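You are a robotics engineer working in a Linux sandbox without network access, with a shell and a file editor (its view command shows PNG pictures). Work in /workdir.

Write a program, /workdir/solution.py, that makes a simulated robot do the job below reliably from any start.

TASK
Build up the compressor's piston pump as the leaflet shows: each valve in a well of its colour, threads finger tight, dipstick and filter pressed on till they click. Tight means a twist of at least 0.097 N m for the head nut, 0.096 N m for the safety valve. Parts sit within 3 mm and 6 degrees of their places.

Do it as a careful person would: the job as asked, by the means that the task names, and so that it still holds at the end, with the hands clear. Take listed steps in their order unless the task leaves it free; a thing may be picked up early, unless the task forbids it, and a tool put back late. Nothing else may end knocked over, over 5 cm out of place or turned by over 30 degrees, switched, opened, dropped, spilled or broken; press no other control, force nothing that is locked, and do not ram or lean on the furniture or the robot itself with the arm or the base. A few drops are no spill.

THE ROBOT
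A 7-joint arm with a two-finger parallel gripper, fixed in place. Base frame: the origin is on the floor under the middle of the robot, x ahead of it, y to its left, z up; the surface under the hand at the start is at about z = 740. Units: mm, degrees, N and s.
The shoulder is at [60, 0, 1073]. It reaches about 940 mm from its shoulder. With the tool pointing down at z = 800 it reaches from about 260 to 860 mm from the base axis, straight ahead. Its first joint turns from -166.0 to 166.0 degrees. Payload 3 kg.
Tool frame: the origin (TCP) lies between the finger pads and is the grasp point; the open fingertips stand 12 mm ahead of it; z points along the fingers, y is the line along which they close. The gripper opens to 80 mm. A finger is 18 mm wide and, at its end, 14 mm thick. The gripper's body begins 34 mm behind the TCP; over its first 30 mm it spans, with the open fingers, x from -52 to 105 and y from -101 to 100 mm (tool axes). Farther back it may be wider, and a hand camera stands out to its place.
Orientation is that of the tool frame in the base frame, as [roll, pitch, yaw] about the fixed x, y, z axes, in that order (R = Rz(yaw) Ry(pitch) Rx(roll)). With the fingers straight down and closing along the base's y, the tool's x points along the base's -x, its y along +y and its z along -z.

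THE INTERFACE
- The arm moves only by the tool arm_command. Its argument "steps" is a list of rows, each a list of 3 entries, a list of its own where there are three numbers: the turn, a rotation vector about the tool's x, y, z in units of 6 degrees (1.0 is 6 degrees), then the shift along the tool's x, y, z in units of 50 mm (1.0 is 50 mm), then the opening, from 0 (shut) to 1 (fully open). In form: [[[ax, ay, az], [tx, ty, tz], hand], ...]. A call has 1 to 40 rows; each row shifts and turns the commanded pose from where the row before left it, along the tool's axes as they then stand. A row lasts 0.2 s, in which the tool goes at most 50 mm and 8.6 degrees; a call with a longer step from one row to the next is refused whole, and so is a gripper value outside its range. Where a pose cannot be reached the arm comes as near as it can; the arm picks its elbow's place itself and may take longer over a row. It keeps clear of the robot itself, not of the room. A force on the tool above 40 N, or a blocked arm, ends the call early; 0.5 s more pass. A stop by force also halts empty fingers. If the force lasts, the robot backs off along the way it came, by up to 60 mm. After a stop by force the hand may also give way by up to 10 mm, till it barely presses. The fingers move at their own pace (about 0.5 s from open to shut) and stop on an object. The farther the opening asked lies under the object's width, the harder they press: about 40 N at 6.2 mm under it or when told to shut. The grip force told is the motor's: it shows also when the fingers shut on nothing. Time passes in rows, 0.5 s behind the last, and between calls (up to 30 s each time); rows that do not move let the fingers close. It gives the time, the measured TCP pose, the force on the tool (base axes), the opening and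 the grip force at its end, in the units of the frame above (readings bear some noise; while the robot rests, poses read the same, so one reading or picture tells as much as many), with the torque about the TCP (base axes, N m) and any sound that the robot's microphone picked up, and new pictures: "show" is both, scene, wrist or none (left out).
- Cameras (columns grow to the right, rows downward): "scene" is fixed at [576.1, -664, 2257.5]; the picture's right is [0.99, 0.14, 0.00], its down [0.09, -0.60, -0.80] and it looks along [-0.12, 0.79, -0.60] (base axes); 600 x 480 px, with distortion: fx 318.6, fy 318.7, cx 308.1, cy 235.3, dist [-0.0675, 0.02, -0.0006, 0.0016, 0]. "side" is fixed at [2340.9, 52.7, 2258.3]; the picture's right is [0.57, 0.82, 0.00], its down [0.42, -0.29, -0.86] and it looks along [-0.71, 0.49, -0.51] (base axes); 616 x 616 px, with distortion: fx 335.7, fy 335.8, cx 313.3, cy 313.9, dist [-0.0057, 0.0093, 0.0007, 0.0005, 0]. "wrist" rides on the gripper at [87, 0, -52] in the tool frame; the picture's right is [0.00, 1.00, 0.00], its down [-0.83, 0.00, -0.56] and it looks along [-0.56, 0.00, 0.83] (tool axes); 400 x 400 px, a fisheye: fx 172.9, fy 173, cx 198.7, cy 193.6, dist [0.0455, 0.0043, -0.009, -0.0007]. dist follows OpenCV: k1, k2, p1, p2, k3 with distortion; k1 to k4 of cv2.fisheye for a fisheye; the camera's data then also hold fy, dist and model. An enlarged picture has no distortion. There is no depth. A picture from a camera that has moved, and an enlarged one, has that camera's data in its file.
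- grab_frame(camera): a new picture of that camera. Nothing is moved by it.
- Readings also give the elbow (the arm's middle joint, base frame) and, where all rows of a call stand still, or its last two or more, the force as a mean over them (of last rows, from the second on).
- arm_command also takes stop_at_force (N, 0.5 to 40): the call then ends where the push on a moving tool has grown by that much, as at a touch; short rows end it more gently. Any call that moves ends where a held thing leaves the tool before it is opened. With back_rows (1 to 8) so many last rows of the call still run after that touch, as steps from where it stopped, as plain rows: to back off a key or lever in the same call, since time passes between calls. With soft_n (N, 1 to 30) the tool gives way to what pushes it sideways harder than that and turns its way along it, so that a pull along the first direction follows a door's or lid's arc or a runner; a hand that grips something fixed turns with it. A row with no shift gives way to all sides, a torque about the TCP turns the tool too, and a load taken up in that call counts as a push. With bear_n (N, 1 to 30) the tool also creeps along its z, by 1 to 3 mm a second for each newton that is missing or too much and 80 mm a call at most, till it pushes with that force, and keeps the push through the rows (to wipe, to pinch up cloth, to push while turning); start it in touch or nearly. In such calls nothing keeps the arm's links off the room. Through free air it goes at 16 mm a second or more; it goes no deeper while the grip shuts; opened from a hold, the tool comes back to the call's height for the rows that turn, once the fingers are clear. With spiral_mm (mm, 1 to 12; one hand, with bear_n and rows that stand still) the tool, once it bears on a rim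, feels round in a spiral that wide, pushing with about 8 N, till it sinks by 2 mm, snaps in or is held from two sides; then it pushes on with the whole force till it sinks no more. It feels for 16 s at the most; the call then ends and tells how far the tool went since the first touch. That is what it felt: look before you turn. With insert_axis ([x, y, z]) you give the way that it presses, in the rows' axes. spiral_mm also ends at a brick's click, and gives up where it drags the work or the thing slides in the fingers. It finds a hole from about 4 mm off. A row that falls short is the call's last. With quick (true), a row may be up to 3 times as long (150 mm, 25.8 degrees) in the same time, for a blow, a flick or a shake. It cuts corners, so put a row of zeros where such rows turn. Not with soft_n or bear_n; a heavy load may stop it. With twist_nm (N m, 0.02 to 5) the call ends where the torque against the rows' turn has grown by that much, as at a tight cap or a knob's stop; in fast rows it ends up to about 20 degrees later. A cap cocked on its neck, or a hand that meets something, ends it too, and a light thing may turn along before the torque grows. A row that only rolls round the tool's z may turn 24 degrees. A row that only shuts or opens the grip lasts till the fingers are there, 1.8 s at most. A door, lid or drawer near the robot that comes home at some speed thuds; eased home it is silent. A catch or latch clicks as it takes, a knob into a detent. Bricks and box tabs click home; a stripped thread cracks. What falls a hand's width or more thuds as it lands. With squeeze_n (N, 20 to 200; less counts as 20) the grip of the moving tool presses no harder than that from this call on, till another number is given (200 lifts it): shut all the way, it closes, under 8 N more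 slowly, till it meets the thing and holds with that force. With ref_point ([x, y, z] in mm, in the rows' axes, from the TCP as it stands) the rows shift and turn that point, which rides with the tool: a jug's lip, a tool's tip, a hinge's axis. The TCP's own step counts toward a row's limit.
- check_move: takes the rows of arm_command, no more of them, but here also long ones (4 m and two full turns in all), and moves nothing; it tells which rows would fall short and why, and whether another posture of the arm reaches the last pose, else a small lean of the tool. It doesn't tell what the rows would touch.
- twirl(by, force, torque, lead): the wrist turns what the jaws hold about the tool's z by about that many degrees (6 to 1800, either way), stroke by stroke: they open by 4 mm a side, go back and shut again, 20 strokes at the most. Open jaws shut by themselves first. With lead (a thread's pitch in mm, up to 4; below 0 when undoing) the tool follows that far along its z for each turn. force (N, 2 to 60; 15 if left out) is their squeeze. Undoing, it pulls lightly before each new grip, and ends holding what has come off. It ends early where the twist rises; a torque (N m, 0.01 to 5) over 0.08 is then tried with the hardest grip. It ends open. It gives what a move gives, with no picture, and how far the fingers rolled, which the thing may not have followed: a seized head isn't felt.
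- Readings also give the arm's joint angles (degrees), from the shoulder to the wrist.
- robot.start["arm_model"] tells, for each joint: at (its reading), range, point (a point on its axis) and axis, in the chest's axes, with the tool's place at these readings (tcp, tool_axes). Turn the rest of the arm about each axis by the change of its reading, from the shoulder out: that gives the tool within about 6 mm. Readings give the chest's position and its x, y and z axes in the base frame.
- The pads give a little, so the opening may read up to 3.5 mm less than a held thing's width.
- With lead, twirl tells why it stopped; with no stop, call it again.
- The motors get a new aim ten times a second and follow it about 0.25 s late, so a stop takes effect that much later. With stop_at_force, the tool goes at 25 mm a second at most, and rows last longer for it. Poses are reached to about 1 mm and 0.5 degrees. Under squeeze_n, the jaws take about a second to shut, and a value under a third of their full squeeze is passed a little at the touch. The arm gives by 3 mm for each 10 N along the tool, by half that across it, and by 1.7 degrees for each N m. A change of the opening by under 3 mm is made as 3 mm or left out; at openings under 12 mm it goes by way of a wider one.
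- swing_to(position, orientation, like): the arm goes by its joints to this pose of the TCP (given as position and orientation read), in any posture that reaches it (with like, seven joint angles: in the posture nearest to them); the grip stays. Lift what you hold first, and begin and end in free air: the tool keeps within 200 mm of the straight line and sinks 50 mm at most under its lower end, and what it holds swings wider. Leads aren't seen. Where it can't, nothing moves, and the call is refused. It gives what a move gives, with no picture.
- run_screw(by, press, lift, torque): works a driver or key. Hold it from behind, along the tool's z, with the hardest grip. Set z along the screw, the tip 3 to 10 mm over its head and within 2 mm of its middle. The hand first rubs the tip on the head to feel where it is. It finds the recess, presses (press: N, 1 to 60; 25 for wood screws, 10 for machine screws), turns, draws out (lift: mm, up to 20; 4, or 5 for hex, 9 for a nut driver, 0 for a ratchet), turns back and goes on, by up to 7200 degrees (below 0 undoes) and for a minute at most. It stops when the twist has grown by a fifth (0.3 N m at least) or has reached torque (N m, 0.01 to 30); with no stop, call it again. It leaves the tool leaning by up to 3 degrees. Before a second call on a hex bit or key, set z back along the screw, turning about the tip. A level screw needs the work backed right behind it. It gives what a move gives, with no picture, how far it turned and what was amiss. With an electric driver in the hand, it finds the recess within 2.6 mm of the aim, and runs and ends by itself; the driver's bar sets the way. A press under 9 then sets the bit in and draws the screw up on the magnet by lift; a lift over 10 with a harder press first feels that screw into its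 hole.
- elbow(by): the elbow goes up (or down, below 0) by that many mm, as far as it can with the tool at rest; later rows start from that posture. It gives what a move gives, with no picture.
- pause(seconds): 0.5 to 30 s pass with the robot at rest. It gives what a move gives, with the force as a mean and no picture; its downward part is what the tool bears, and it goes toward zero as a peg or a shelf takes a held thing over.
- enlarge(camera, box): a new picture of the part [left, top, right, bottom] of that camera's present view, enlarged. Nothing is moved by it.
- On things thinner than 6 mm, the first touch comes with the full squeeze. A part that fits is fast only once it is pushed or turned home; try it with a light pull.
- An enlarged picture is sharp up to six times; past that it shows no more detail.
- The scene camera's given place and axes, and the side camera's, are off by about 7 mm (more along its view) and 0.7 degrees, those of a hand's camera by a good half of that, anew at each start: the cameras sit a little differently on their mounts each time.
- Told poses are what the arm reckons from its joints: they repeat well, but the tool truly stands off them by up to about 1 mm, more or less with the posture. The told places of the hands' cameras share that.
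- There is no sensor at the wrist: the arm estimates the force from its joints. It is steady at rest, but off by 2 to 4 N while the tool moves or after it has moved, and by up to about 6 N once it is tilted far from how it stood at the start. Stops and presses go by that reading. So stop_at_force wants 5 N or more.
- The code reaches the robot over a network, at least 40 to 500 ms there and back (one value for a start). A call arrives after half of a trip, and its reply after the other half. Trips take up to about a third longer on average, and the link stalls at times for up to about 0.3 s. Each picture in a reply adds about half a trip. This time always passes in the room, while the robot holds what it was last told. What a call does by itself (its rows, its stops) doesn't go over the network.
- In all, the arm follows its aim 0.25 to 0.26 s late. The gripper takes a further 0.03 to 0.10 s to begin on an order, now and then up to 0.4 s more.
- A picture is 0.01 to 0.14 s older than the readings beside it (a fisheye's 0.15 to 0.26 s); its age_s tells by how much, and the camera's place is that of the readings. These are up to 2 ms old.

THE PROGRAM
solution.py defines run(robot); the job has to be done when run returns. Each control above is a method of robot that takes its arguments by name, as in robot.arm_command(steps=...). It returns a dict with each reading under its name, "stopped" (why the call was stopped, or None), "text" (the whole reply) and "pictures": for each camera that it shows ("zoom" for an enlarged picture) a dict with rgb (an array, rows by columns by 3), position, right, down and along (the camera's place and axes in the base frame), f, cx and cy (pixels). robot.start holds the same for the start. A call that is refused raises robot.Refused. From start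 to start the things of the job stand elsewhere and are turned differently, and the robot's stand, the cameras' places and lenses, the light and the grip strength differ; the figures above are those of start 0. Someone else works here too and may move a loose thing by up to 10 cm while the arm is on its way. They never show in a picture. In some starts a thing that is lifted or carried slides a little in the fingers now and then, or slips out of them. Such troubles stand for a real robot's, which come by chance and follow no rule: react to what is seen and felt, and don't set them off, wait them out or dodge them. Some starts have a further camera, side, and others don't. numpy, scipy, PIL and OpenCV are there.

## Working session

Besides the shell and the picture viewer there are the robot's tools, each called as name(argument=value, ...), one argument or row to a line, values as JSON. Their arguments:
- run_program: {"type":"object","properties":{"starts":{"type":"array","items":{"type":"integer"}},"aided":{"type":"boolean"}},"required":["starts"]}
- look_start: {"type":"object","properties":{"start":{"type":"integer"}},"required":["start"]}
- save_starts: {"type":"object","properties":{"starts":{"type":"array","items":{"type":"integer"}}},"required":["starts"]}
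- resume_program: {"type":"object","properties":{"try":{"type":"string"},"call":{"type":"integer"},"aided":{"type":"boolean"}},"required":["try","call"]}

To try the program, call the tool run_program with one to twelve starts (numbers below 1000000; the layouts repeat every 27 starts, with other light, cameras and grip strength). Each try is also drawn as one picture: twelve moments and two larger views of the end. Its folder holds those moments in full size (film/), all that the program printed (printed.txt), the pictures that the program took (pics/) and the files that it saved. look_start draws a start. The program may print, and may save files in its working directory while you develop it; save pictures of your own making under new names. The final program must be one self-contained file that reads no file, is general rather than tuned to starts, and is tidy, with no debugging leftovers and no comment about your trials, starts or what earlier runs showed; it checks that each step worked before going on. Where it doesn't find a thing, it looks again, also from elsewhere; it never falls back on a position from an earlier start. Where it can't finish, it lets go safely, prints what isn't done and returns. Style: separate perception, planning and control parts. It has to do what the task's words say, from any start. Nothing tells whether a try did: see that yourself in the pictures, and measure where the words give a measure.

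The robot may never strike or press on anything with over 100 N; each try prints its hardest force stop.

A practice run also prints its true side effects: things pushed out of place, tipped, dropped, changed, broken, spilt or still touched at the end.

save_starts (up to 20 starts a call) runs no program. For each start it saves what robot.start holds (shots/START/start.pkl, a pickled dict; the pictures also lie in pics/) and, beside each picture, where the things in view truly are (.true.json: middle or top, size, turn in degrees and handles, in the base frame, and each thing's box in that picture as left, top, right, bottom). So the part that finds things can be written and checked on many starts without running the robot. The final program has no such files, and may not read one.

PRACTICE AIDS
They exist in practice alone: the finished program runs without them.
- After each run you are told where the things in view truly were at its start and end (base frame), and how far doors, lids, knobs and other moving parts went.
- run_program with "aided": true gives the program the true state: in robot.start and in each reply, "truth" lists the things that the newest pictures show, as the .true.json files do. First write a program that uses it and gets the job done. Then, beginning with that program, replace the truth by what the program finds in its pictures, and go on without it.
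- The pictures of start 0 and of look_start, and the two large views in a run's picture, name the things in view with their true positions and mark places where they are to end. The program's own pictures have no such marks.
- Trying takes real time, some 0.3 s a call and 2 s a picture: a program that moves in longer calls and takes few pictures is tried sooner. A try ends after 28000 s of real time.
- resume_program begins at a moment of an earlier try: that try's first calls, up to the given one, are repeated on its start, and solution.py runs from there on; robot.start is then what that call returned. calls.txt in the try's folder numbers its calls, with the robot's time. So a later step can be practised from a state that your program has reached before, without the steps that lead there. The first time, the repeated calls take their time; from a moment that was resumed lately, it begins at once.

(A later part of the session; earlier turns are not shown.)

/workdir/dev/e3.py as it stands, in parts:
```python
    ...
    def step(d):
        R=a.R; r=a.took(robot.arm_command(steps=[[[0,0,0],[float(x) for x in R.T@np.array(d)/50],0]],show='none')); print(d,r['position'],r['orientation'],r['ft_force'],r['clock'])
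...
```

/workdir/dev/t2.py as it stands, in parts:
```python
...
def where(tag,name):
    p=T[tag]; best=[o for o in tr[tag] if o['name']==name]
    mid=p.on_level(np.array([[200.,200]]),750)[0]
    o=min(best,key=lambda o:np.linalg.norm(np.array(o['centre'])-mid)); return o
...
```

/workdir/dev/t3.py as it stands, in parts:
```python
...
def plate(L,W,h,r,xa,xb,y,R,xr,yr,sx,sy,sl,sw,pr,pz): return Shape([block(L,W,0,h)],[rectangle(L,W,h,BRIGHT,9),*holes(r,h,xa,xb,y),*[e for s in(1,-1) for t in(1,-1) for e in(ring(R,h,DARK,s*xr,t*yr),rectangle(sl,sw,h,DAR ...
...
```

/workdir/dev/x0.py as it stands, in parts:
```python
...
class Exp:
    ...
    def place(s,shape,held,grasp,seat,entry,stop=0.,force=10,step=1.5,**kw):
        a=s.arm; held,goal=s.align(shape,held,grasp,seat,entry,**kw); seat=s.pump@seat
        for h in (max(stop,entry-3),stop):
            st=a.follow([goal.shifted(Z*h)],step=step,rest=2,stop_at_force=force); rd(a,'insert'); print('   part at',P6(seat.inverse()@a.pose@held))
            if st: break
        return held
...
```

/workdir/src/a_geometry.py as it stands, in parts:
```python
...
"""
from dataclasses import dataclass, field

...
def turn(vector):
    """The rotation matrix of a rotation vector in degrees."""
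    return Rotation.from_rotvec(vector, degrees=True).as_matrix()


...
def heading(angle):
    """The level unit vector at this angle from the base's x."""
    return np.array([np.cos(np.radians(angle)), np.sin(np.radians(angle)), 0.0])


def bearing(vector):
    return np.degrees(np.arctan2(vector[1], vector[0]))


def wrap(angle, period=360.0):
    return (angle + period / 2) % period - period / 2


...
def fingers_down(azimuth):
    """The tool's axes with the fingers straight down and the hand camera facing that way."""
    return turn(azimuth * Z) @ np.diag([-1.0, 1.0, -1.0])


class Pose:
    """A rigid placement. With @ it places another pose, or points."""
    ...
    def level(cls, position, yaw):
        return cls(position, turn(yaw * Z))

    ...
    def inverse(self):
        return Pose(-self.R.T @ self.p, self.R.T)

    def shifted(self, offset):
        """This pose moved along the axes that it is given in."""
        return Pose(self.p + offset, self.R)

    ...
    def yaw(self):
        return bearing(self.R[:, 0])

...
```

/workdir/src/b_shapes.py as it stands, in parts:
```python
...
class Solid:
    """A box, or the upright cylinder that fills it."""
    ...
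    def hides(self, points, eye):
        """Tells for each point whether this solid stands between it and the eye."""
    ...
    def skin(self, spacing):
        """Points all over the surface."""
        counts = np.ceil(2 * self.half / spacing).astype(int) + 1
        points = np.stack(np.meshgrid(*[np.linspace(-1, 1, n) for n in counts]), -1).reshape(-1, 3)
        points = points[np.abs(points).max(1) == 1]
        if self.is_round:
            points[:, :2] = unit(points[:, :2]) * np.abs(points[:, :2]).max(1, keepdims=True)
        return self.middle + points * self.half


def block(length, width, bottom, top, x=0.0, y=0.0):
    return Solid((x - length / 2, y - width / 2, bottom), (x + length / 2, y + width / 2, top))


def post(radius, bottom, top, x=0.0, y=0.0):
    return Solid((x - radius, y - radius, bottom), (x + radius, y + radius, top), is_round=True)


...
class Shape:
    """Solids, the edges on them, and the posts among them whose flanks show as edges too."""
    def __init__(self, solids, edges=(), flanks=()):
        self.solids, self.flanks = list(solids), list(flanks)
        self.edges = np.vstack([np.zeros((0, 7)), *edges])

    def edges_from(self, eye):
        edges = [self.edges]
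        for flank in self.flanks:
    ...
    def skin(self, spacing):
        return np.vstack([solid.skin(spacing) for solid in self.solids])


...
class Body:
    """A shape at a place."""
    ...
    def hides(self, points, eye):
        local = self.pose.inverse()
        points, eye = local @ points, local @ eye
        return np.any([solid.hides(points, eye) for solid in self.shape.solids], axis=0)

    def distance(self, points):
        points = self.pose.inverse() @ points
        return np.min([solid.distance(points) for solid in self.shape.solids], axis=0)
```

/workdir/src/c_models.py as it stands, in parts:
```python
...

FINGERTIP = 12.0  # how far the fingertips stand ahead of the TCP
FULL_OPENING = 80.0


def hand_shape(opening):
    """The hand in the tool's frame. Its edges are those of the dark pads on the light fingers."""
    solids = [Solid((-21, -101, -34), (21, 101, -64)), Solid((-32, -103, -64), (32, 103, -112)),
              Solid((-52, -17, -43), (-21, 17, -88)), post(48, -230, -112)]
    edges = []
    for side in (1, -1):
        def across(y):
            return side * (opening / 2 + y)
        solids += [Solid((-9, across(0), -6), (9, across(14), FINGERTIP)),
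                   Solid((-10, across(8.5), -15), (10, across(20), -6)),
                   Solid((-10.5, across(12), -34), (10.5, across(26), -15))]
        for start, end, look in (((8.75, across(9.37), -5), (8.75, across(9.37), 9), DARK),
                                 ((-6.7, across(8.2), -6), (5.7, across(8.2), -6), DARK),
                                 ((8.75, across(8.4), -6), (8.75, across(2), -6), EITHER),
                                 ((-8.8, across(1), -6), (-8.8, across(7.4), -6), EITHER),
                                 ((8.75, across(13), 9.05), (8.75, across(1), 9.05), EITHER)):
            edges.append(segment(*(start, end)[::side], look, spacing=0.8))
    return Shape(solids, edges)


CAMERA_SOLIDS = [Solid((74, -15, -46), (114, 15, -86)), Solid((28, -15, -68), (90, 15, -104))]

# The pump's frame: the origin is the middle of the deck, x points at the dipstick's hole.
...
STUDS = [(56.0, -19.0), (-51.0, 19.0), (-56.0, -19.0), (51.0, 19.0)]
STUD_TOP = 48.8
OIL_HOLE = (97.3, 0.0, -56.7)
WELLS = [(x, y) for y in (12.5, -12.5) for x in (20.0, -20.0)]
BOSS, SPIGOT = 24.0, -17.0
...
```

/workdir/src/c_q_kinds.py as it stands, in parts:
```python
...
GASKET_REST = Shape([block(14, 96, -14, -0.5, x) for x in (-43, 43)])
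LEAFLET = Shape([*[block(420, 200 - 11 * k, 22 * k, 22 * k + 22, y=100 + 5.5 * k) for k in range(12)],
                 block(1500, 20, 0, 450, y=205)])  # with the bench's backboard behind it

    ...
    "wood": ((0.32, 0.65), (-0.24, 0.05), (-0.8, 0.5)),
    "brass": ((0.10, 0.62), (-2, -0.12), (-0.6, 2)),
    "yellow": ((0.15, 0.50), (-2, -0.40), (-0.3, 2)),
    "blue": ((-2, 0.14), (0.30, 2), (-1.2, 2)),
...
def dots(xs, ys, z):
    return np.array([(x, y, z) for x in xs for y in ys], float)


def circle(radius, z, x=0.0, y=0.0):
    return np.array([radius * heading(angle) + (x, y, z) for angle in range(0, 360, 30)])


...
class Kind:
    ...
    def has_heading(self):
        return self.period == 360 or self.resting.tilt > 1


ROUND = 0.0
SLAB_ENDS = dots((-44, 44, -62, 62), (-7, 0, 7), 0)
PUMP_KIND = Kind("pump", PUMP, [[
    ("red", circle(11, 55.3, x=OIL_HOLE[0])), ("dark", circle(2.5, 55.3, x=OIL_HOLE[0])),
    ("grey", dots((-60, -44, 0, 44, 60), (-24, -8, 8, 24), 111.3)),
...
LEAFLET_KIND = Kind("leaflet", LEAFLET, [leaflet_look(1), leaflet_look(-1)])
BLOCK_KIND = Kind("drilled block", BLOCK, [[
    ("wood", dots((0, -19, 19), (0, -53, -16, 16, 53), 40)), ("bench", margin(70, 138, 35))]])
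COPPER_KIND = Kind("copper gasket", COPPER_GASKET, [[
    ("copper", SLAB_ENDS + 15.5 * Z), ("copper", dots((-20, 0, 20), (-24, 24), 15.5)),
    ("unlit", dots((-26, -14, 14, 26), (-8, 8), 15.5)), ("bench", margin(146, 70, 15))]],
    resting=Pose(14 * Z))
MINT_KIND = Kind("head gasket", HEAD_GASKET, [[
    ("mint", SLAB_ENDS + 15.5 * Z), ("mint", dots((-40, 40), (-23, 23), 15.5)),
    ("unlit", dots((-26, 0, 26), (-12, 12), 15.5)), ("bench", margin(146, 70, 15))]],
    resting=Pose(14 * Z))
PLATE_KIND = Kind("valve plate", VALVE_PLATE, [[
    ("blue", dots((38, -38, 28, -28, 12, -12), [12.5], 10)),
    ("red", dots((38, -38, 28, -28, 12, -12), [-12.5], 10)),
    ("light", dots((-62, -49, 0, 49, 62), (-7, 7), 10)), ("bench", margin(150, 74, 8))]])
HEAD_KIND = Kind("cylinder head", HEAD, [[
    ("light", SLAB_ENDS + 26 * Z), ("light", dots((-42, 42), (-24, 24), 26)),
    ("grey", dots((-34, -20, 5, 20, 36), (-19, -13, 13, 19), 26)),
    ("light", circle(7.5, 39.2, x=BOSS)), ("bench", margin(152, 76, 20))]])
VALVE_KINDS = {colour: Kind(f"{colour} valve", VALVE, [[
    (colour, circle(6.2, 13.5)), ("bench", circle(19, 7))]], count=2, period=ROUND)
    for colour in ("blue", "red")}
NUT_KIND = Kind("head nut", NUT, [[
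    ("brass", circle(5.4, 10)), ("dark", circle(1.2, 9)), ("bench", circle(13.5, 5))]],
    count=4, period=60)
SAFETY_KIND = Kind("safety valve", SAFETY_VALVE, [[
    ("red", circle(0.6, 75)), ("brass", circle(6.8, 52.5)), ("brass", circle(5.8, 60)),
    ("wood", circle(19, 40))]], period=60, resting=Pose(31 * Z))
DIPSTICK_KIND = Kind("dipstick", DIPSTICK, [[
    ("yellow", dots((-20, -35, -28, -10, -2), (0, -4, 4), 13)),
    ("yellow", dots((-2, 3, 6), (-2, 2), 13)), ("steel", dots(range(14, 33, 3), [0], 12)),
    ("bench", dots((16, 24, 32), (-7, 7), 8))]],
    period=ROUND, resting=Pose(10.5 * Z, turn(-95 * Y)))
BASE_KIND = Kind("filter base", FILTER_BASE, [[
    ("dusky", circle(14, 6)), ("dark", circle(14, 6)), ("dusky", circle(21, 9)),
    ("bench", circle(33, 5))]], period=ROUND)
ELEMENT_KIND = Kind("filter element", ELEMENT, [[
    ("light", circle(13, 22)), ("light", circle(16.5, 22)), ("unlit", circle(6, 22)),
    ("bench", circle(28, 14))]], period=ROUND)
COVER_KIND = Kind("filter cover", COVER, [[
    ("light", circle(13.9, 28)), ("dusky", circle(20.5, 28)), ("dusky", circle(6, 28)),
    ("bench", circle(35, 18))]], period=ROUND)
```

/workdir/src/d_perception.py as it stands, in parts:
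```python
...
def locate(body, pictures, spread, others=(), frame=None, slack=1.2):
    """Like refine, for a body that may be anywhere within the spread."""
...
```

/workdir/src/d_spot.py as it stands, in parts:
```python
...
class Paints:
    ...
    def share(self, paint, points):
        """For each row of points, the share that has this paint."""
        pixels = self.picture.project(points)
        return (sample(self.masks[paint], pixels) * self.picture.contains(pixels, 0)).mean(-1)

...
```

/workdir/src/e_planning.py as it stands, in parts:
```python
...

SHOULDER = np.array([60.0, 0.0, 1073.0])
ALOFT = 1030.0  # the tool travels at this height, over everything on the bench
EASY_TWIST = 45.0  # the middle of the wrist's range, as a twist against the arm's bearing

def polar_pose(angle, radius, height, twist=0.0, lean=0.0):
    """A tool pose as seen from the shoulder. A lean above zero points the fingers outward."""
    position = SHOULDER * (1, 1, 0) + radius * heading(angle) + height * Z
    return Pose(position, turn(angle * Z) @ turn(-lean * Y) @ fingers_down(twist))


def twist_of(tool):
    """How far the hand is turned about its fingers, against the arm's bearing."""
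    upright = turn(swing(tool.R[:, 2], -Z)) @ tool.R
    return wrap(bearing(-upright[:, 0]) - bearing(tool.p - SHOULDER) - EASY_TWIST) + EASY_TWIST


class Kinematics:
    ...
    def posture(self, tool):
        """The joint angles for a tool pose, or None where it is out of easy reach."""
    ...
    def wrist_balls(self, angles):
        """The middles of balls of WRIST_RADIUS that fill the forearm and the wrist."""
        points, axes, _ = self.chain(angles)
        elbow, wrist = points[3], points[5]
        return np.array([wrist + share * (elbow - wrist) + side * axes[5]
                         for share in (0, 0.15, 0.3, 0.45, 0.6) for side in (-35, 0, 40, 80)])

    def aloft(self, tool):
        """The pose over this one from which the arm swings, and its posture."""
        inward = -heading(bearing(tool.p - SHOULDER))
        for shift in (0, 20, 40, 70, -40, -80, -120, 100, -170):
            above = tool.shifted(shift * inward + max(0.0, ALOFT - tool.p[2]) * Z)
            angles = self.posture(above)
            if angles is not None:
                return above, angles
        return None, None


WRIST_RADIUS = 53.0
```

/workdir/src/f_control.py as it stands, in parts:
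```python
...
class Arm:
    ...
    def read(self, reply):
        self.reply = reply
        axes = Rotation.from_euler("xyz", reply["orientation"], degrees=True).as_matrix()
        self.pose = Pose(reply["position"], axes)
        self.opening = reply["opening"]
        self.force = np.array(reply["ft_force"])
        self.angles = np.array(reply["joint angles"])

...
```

View /workdir/view/a.png

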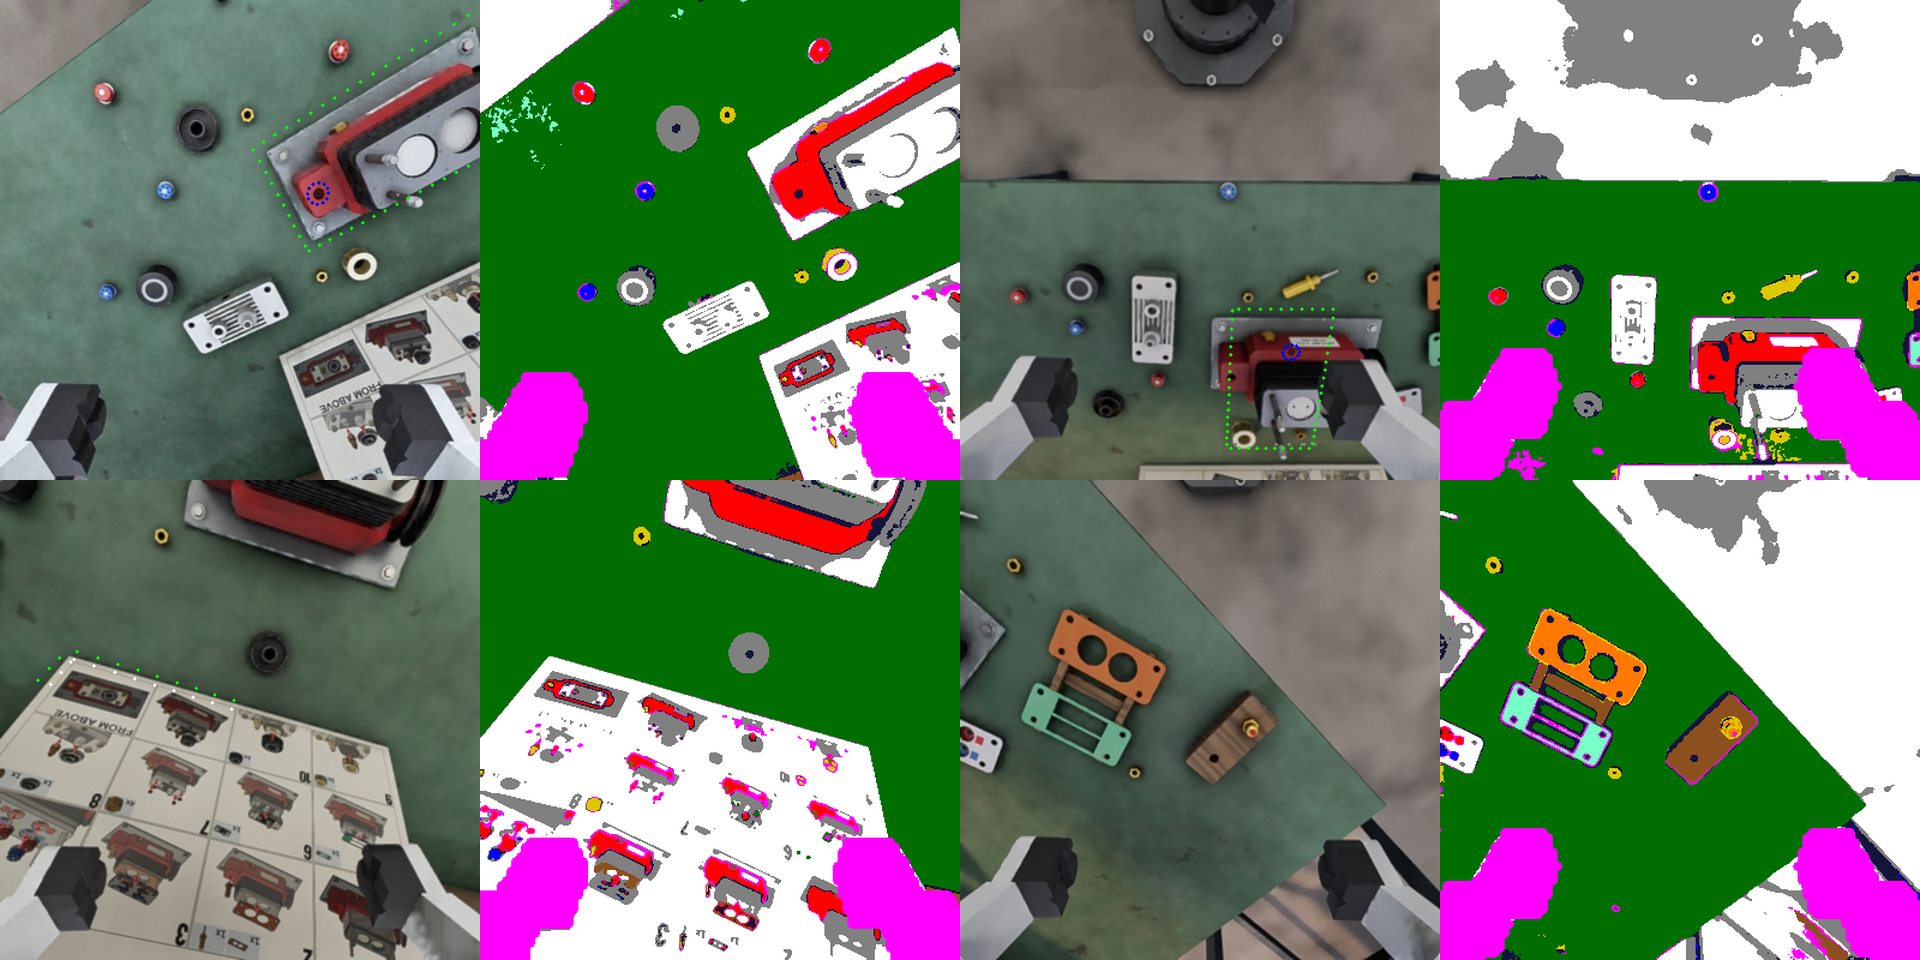

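```bash
cd /workdir && cp -r src src_old1 && python - <<'EOF'
import re
s=open('src/b_shapes.py').read()
s=s.replace('''        self.edges = np.vstack([np.zeros((0, 7)), *edges])
''','''        self.edges = np.vstack([np.zeros((0, 7)), *edges])
        self.low = np.min([solid.middle - solid.half for solid in self.solids], axis=0)
        self.high = np.max([solid.middle + solid.half for solid in self.solids], axis=0)
''')
s=s.replace('''        return np.min([solid.distance(points) for solid in self.shape.solids], axis=0)
''','''        return np.min([solid.distance(points) for solid in self.shape.solids], axis=0)

    def room(self, points, enough):
        """The least distance to any of these points, counted no farther than is enough."""
        local = self.pose.inverse() @ points
        near = np.all((local > self.shape.low - enough) & (local < self.shape.high + enough), axis=1)
        return min(enough, self.distance(points[near]).min()) if near.any() else enough

    def corners(self):
        return self.pose @ self.shape.skin(np.inf)
''')
s=s.replace("counts = np.ceil(2 * self.half / spacing).astype(int) + 1","counts = np.maximum(np.ceil(2 * self.half / spacing), 1).astype(int) + 1")
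open('src/b_shapes.py','w').write(s)

s=open('src/c_models.py').read()
s=s.replace('''    solids = [Solid((-21, -101, -34), (21, 101, -64)), Solid((-32, -103, -64), (32, 103, -112)),
              Solid((-52, -17, -43), (-21, 17, -88)), post(48, -230, -112)]
    edges = []
''','''    solids, edges = [], []
''').replace("    return Shape(solids, edges)\n\n\nCAMERA_SOLIDS = [Solid((74, -15, -46), (114, 15, -86)), Solid((28, -15, -68), (90, 15, -104))]\n",
'''    return Shape(solids + PALM, edges)


@functools.lru_cache
def hand_skin(opening):
    """Points all over the hand and its camera, in the tool's frame, with room round their bodies."""
    fingers = [solid.skin(3) for solid in hand_shape(opening).solids if solid not in PALM]
    bodies = [Solid(solid.middle - solid.half - 2, solid.middle + solid.half + 2, solid.is_round)
              for solid in PALM + CAMERA]
    return np.vstack(fingers + [solid.skin(8) for solid in bodies])

''').replace('''FULL_OPENING = 80.0
''','''FULL_OPENING = 80.0
PALM = [Solid((-21, -101, -34), (21, 101, -64)), Solid((-32, -103, -64), (32, 103, -112)),
        Solid((-52, -17, -43), (-21, 17, -88)), post(48, -230, -112)]
CAMERA = [Solid((74, -15, -46), (114, 15, -86)), Solid((28, -15, -68), (90, 15, -104))]
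''')
open('src/c_models.py','w').write(s)
s=open('src/a_geometry.py').read()
s=s.replace("from dataclasses import","import functools\nfrom dataclasses import")
open('src/a_geometry.py','w').write(s)

s=open('src/c_q_kinds.py').read()
s=s.replace('''("red", circle(0.6, 75)), ("brass", circle(6.8, 52.5)), ("brass", circle(5.8, 60)),
    ("wood", circle(19, 40))]], period=60, resting=Pose(31 * Z))''','''("gilt", np.vstack([dots([0], [0], z) for z in range(72, 42, -3)])), ("brass", circle(7, 48)),
    ("wood", np.vstack([circle(20, 40), circle(16, 40)]))]], period=60, resting=Pose(31 * Z))''')
s=s.replace('''    "yellow": (''','''    "gilt": ((0.20, 2), (-2, -0.14), (-0.6, 2)),
    "yellow": (''').replace('"brass": ((0.10, 0.62)','"brass": ((0.10, 0.70)')
s=s.replace('''LEAFLET = Shape([*[block(420, 200 - 11 * k, 22 * k, 22 * k + 22, y=100 + 5.5 * k) for k in range(12)],
                 block(1500, 20, 0, 450, y=205)])''','''LEAFLET = Shape([*[block(436, 206 - 11 * k, 22 * k, 22 * k + 22, y=97 + 5.5 * k) for k in range(12)],
                 block(1500, 20, 0, 450, y=200)])''')
s=s.replace('''        return self.period == 360 or self.resting.tilt > 1
''','''        return self.period == 360 or self.resting.tilt > 1

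    def spread(self, reach, yaw):
        """How far a resting thing may be from a guess that is good to this reach and yaw."""
        lying = self.resting.tilt > 1
        return reach, reach, 4 if lying else 1, 0, 10 * lying, yaw if self.period or lying else 0
''')
s+='''BENCH_KINDS = [LEAFLET_KIND, COPPER_KIND, MINT_KIND, PLATE_KIND, HEAD_KIND, SAFETY_KIND, BLOCK_KIND,
               COVER_KIND, BASE_KIND, ELEMENT_KIND, DIPSTICK_KIND, *VALVE_KINDS.values(), NUT_KIND]
'''
open('src/c_q_kinds.py','w').write(s)
EOF
cat > src/d_z_scene.py <<'EOF'


@dataclass(eq=False)
class Thing(Body):
    kind: Kind

    def measure(self, picture, reach, yaw, others):
        """Fits the thing's edges where it rests. Returns its pose and their agreement."""
        frame = self.pose @ Pose(axes=self.kind.resting.R.T)
        return locate(self, [picture], self.kind.spread(reach, yaw), others, frame)


class Scene:
    """What is known to be where."""

    def __init__(self):
        self.level = 740.0  # the bench's top
        self.colour = None  # the bench's colour
        self.pump = None
        self.fixtures = [Body(Shape([post(115, 0, 1200)]), Pose(SHOULDER * (1, 1, 0)))]
        self.loose, self.fitted = [], []
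        self.views = []

    def bodies(self, without=None):
        return [body for body in self.fixtures + self.loose + self.fitted if body is not without]

    def of_kind(self, kind):
        return [thing for thing in self.loose if thing.kind is kind]

    def lacks(self, kind):
        return sum(thing.kind is kind for thing in self.loose + self.fitted) < kind.count

    def explains(self, pose, picture):
        """Whether a known body stands where a thing seems to be, or in front of that place."""
        foot = (pose.p + 5 * Z)[None]
        return any(body.hides(foot, picture.camera.p)[0] or body.distance(foot)[0] < 2
                   for body in self.bodies())

    def add(self, thing):
        """Takes in a thing, in place of any smaller ones that were mere spots on it."""
        self.loose = [other for other in self.loose if other.kind is SAFETY_KIND
                      or thing.distance((other.pose.p + 5 * Z)[None])[0] > 0] + [thing]
        if thing.kind in (COPPER_KIND, MINT_KIND):
            self.fixtures.append(Body(GASKET_REST, thing.pose))

    def forget(self, thing):
        holders = self.of_kind(BLOCK_KIND) if thing.kind is SAFETY_KIND else []
        self.loose = [other for other in self.loose if other not in (thing, *holders)]

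    def room(self, points, enough, without=None):
        return min(body.room(points, enough) for body in self.bodies(without))

    def is_bare(self, point, radius):
        """Whether the bench was seen to be empty round this point."""
        points = np.vstack([circle(radius, 0), circle(radius / 2, 0)]) + point
        return any(view.share("bench", points[None])[0] > 0.97 for view in self.views)
EOF
python - <<'EOF'
s=open('/workdir/src/c_models.py').read()
s=s.replace("FINGERTIP = 12.0","SHOULDER = np.array([60.0, 0.0, 1073.0])\nFINGERTIP = 12.0")
open('/workdir/src/c_models.py','w').write(s)
s=open('/workdir/src/e_planning.py').read()
s=s.replace("SHOULDER = np.array([60.0, 0.0, 1073.0])\n","").replace("ALOFT = 1030.0  # the tool travels at this height, over everything on the bench","ALOFT = 1035.0  # the tool travels at this height, over everything on the bench,\nALOFT_RADIUS = 700.0  # and no farther than this from the shoulder")
s=s.replace('''

def polar_pose(''','''WRIST_RADIUS = 53.0


def radius_of(point):
    return np.hypot(*(point - SHOULDER)[:2])


def polar_pose(''')
i=s.index("    def aloft(self, tool):")
s=s[:i]+'''    def ascent(self, tool):
        """The way from a pose up to where the arm may swing, and the posture there, or None."""
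        straight = (tool.shifted(max(0.0, z - tool.p[2]) * Z) for z in (970, 930, 890))
        clear = next((pose for pose in straight if self.posture(pose) is not None), None)
        inward = -heading(bearing(tool.p - SHOULDER))
        for shift in (0, 40, -40, 80, -80, -120, 130, -170) if clear else ():
            shift += max(0.0, radius_of(tool.p) - ALOFT_RADIUS)
            above = tool.shifted(shift * inward + max(0.0, ALOFT - tool.p[2]) * Z)
            angles = self.posture(above)
            if angles is not None:
                return clear, above, angles
        return None


@dataclass(eq=False)
class Grasp:
    """The tool's pose in a part's frame, the part's width there, and what speaks against it."""
    pose: Pose
    width: float
    cost: float = 0.0
    floor: float = 1.5  # the fingertips stay this far over the bench

    def at(self, part, level):
        """The tool's pose for a part with this pose."""
        tool = part @ self.pose
        tips = tool @ dots((-9, 9), (-self.width / 2 - 20, self.width / 2 + 20), FINGERTIP)
        return tool.shifted(max(0.0, level + self.floor - tips[:, 2].min()) * Z)

    @property
    def opening(self):
        return self.width + 12


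def grasps(height, width, leans=(0,), azimuths=(0,), shifts=(0,), rolls=(0,), floors=(1.5,), best=0):
    """All grasps with these leans, shifts and rolls, each either way; best is the best lean."""
    def both(values):
        return sorted({sign * value for value in values for sign in (1, -1)})
    return [Grasp(Pose((shift, 0, height), fingers_down(azimuth) @ turn(lean * Y) @ turn(roll * X)),
                  width, abs(abs(lean) - best) / 2.5 + abs(shift) / 6 + 2 * abs(roll) + floor, floor)
            for lean in both(leans) for azimuth in azimuths for shift in both(shifts)
            for roll in both(rolls) for floor in floors]


def slab_grasps(height, leans, **options):
    return grasps(height, 56, leans, azimuths=(0, 180), **options)


@dataclass(eq=False)
class Step:
    """One part and how it is fitted. Heights count from its seat."""
    kind: Kind
    seat: tuple  # in the pump's frame
    entry: float  # the height at which the part may first touch
    rest: float  # the height to which it is lowered
    fitting: list  # the grasps with which it can be fitted
    spare: list  # further grasps with which it can be moved to a better place
    squeeze: float = 40.0
    gap: float = 5.0  # how far each finger opens when it lets go
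    finish: str = "lay"  # or "press" or "screw"


STEEP = (10, 20, 30, 40)


def leaflet_steps():
    """The leaflet's steps in their order. The valves' kinds are read off the fitted plate."""
    def spare_slab(height):
        return slab_grasps(height, (0, 12, 24, 34, 44), shifts=(0, 18, 36), rolls=(0, 4))
    return [
        Step(COPPER_KIND, (0, 0, 0), STUD_TOP, 9.5, slab_grasps(3, (0, 12)), [], squeeze=20),
        Step(DIPSTICK_KIND, OIL_HOLE, 36, 1.5, grasps(22, 14, (45, 55, 65, 75, 90), best=45),
             grasps(20, 14, (50, 70, 90, 110, 130), floors=(1.5, 8), best=90), 200, finish="press"),
        Step(PLATE_KIND, (0, 0, 1.5), STUD_TOP - 1.5, 0, slab_grasps(14, (0, 12)), spare_slab(10)),
        *[Step(VALVE_KINDS["blue" if y > 0 else "red"], (x, y, 5.5), 6, 0, grasps(19.5, 17),
               grasps(12, 19, (0, *STEEP)), gap=2) for x, y in WELLS],
        Step(MINT_KIND, (0, 0, 11.5), STUD_TOP - 11.5, 10, slab_grasps(3, (0, 12)), [], squeeze=20),
        Step(HEAD_KIND, (0, 0, 13), STUD_TOP - 13, 0, slab_grasps(25, (0,)) + slab_grasps(27, (12,)),
             spare_slab(27), squeeze=200),
        *[Step(NUT_KIND, (x, y, 39), STUD_TOP - 39, 8.2, grasps(13.5, 13), grasps(10, 13, STEEP),
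               gap=2.75, finish="screw") for x, y in STUDS],
        Step(SAFETY_KIND, (BOSS, 0, 44), 8.2, 3.6, grasps(24, 17, (0, 8, 16, 24), floors=(41.5,)), [],
             gap=3, finish="screw"),
        Step(BASE_KIND, (SPIGOT, 0, 55), 12.2, 1.5, grasps(23.5, 19), grasps(10, 49, (0, *STEEP)),
             squeeze=200, finish="press"),
        Step(ELEMENT_KIND, (SPIGOT, 0, 60.3), 12.7, 0, grasps(22, 36), grasps(15, 36, STEEP), squeeze=20),
        Step(COVER_KIND, (SPIGOT, 0, 60.3), 22, 1.5, grasps(20, 50), grasps(17, 50, STEEP),
             squeeze=200, finish="press")]


@dataclass
class Plan:
    """A part is taken, as if it had the pose source, and brought to the pose target."""
    grasp: Grasp
    source: Pose
    target: Pose


def alike(pose, period):
    """The poses in which a thing with this period is the same as in this one."""
    return [pose @ Pose.level((0, 0, 0), yaw) for yaw in np.arange(0, 360, period or 15)]


def best_of(rated):
    """Of pairs of a rating (or None) and a choice, the one that is rated best, or two Nones."""
    return max((pair for pair in rated if pair[0] is not None), key=lambda pair: pair[0],
               default=(None, None))


class Planner:
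    """Chooses poses of the hand that are in reach and clear of everything in the scene."""

    def __init__(self, kinematics, scene):
        self.kinematics, self.scene = kinematics, scene

    def rate(self, tool, opening, part=None, least=2.0):
        """How good a pose of the hand is, or None where it will not do."""
        points = tool @ hand_skin(opening)
        if points[:, 2].min() < self.scene.level + 1:
            return None
        room = self.scene.room(points, 12, part)
        angles = self.kinematics.posture(tool) if room >= least else None
        if angles is None or self.kinematics.ascent(tool) is None:
            return None
        balls = self.kinematics.wrist_balls(angles)
        wrist_room = min(self.scene.room(balls, WRIST_RADIUS + 25, part),
                         balls[:, 2].min() - self.scene.level) - WRIST_RADIUS
        if wrist_room < 5:
            return None
        room = min(room, wrist_room / 2)
        return 6 * np.sqrt(room) - (abs(twist_of(tool) - EASY_TWIST) / 90) ** 3

    def taking(self, part, grasp):
        """The best of the poses that a part may be said to have, for this grasp."""
        def rate(pose):
            tool = grasp.at(pose, self.scene.level)
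            too_high = np.linalg.norm(tool.p - (pose @ grasp.pose).p) > 6 + grasp.floor
            if too_high or part.room(tool @ hand_skin(grasp.opening), 2) < 0.5:
                return None
            return self.rate(tool, grasp.opening, part)
        period = 180 if part.kind.resting.tilt > 1 else part.kind.period
        return best_of((rate(pose), pose) for pose in alike(part.pose, period))

    def seating(self, step, seat, grasp, in_part):
        """The best of the poses that a part may have in its seat, with the tool so placed on it."""
        def rate(pose, turns=(0,)):
            ratings = [self.rate((pose @ Pose.level(height * Z, -angle) @ in_part),
                                 grasp.width + 2 * step.gap, least=0.2) for angle in turns]
            return None if None in ratings else min(ratings)
        is_screwed = step.finish == "screw"
        height = 0 if is_screwed else step.rest
        poses = alike(seat, 360 if step.kind.period == 360 else 6 if step.gap < 3 else 15)
        if is_screwed and Pose(axes=in_part.R @ fingers_down(0).T).tilt < 1:
            return best_of((rate(pose, (0, 20, 40, 60)), pose) for pose in poses)
        return best_of((rate(pose), pose) for pose in poses)

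    def fitting(self, part, step, seat):
        """The best plan to take a part from where it is straight to its seat, or None."""
        rated = []
        for grasp in step.fitting:
            taken, source = self.taking(part, grasp)
            if taken is not None:
                in_part = source.inverse() @ grasp.at(source, self.scene.level)
                seated, target = self.seating(step, seat, grasp, in_part)
                if seated is not None:
                    rated.append((taken + seated - grasp.cost, Plan(grasp, source, target)))
        return best_of(rated)[1]

    def bare_spots(self, part):
        """Empty places on the bench, in easy reach, with the roomiest first."""
        size = np.abs([part.shape.low, part.shape.high])[:, :2].max() if part.kind is not DIPSTICK_KIND else 40
        spots = [polar_pose(angle, radius, self.scene.level).p
                 for angle in range(-60, 121, 4) for radius in range(400, 701, 30)]
        rated = [(self.scene.room((spot + 5 * Z)[None], size + 70, part) - size, spot)
                 for spot in spots if self.scene.is_bare(spot, size + 20)]
        rated.sort(key=lambda pair: np.linalg.norm(pair[1] - part.pose.p) / 20 - pair[0])
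        return [spot for room, spot in rated if room > 25]

    def moving(self, part, step, seat):
        """A plan to move a part to a place from which it can be fitted, or None."""
        rated = []
        for grasp in sorted(step.fitting + step.spare, key=lambda grasp: grasp.cost):
            if rated and max(pair[0] for pair in rated) > 21 - grasp.cost:
                break
            taken, source = self.taking(part, grasp)
            if taken is not None:
                rated.append((taken - grasp.cost, Plan(grasp, source, source)))
        plan = best_of(rated)[1]
        if plan is None or not step.spare:
            return None
        for spot in self.bare_spots(part)[:30:3]:
            position = np.r_[spot[:2], self.scene.level + part.kind.resting.p[2]]
            targets = [Pose(position, turn(yaw * Z) @ plan.source.R) for yaw in range(0, 360, 30)]
            rated = [(self.rate(plan.grasp.at(target, self.scene.level), plan.grasp.opening, part), target)
                     for target in targets]
            for _, target in sorted((pair for pair in rated if pair[0] is not None), key=lambda pair: -pair[0]):
                if self.fitting(Thing(part.shape, target, part.kind), step, seat):
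                    return Plan(plan.grasp, plan.source, target)
        return None

    def viewpoint(self, target, mount, twist=0.0):
        """A pose, high up, from which the hand camera looks down on a point of the bench."""
        rated = []
        for azimuth in bearing(target - SHOULDER) + np.arange(-90, 181, 45):
            for lean in (34, 24, 12, 0, -12):
                axes = fingers_down(azimuth) @ turn(lean * Y)
                along, offset = axes @ mount.R[:, 2], axes @ mount.p
                distance = max(390, (ALOFT + offset[2] - target[2]) / -along[2])
                tool = Pose(target - distance * along - offset, axes)
                if radius_of(tool.p) <= ALOFT_RADIUS:
                    rated.append((lean - abs(wrap(twist_of(tool) - twist)) / 12, tool))
        rated.sort(key=lambda pair: -pair[0])
        return next((tool for _, tool in rated if self.rate(tool, FULL_OPENING, least=10)), None)
'''
open('/workdir/src/e_planning.py','w').write(s)
EOF
cd dev && python - <<'EOF'
from det import *
R=fingers_down(0)@turn(34*Y); print(R@NOM.R[:,2], R[:,2])
EOF
python det.py safety nut
```

```text
[ 0.  0. -1.] [-0.56  0.   -0.83]
head nut   100/55   2   |100/72   3   |100/67   5   | 82/64   3   | 80/66   4   |100/63   4   |100/64   3   |100/65   2   |100/64   5   |100/59   6   |100/64   5   |100/65   3   
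safety val 100/100 1303   | 98/96 1362   | 97/35   7   | 78/72   7   | 91/58   4   | 74/31   4   | 94/23   2   | 97/26   5   | 69/64   7   | 85/73 1394   | 94/27   1   | 97/93 1381   
7.818248271942139
```

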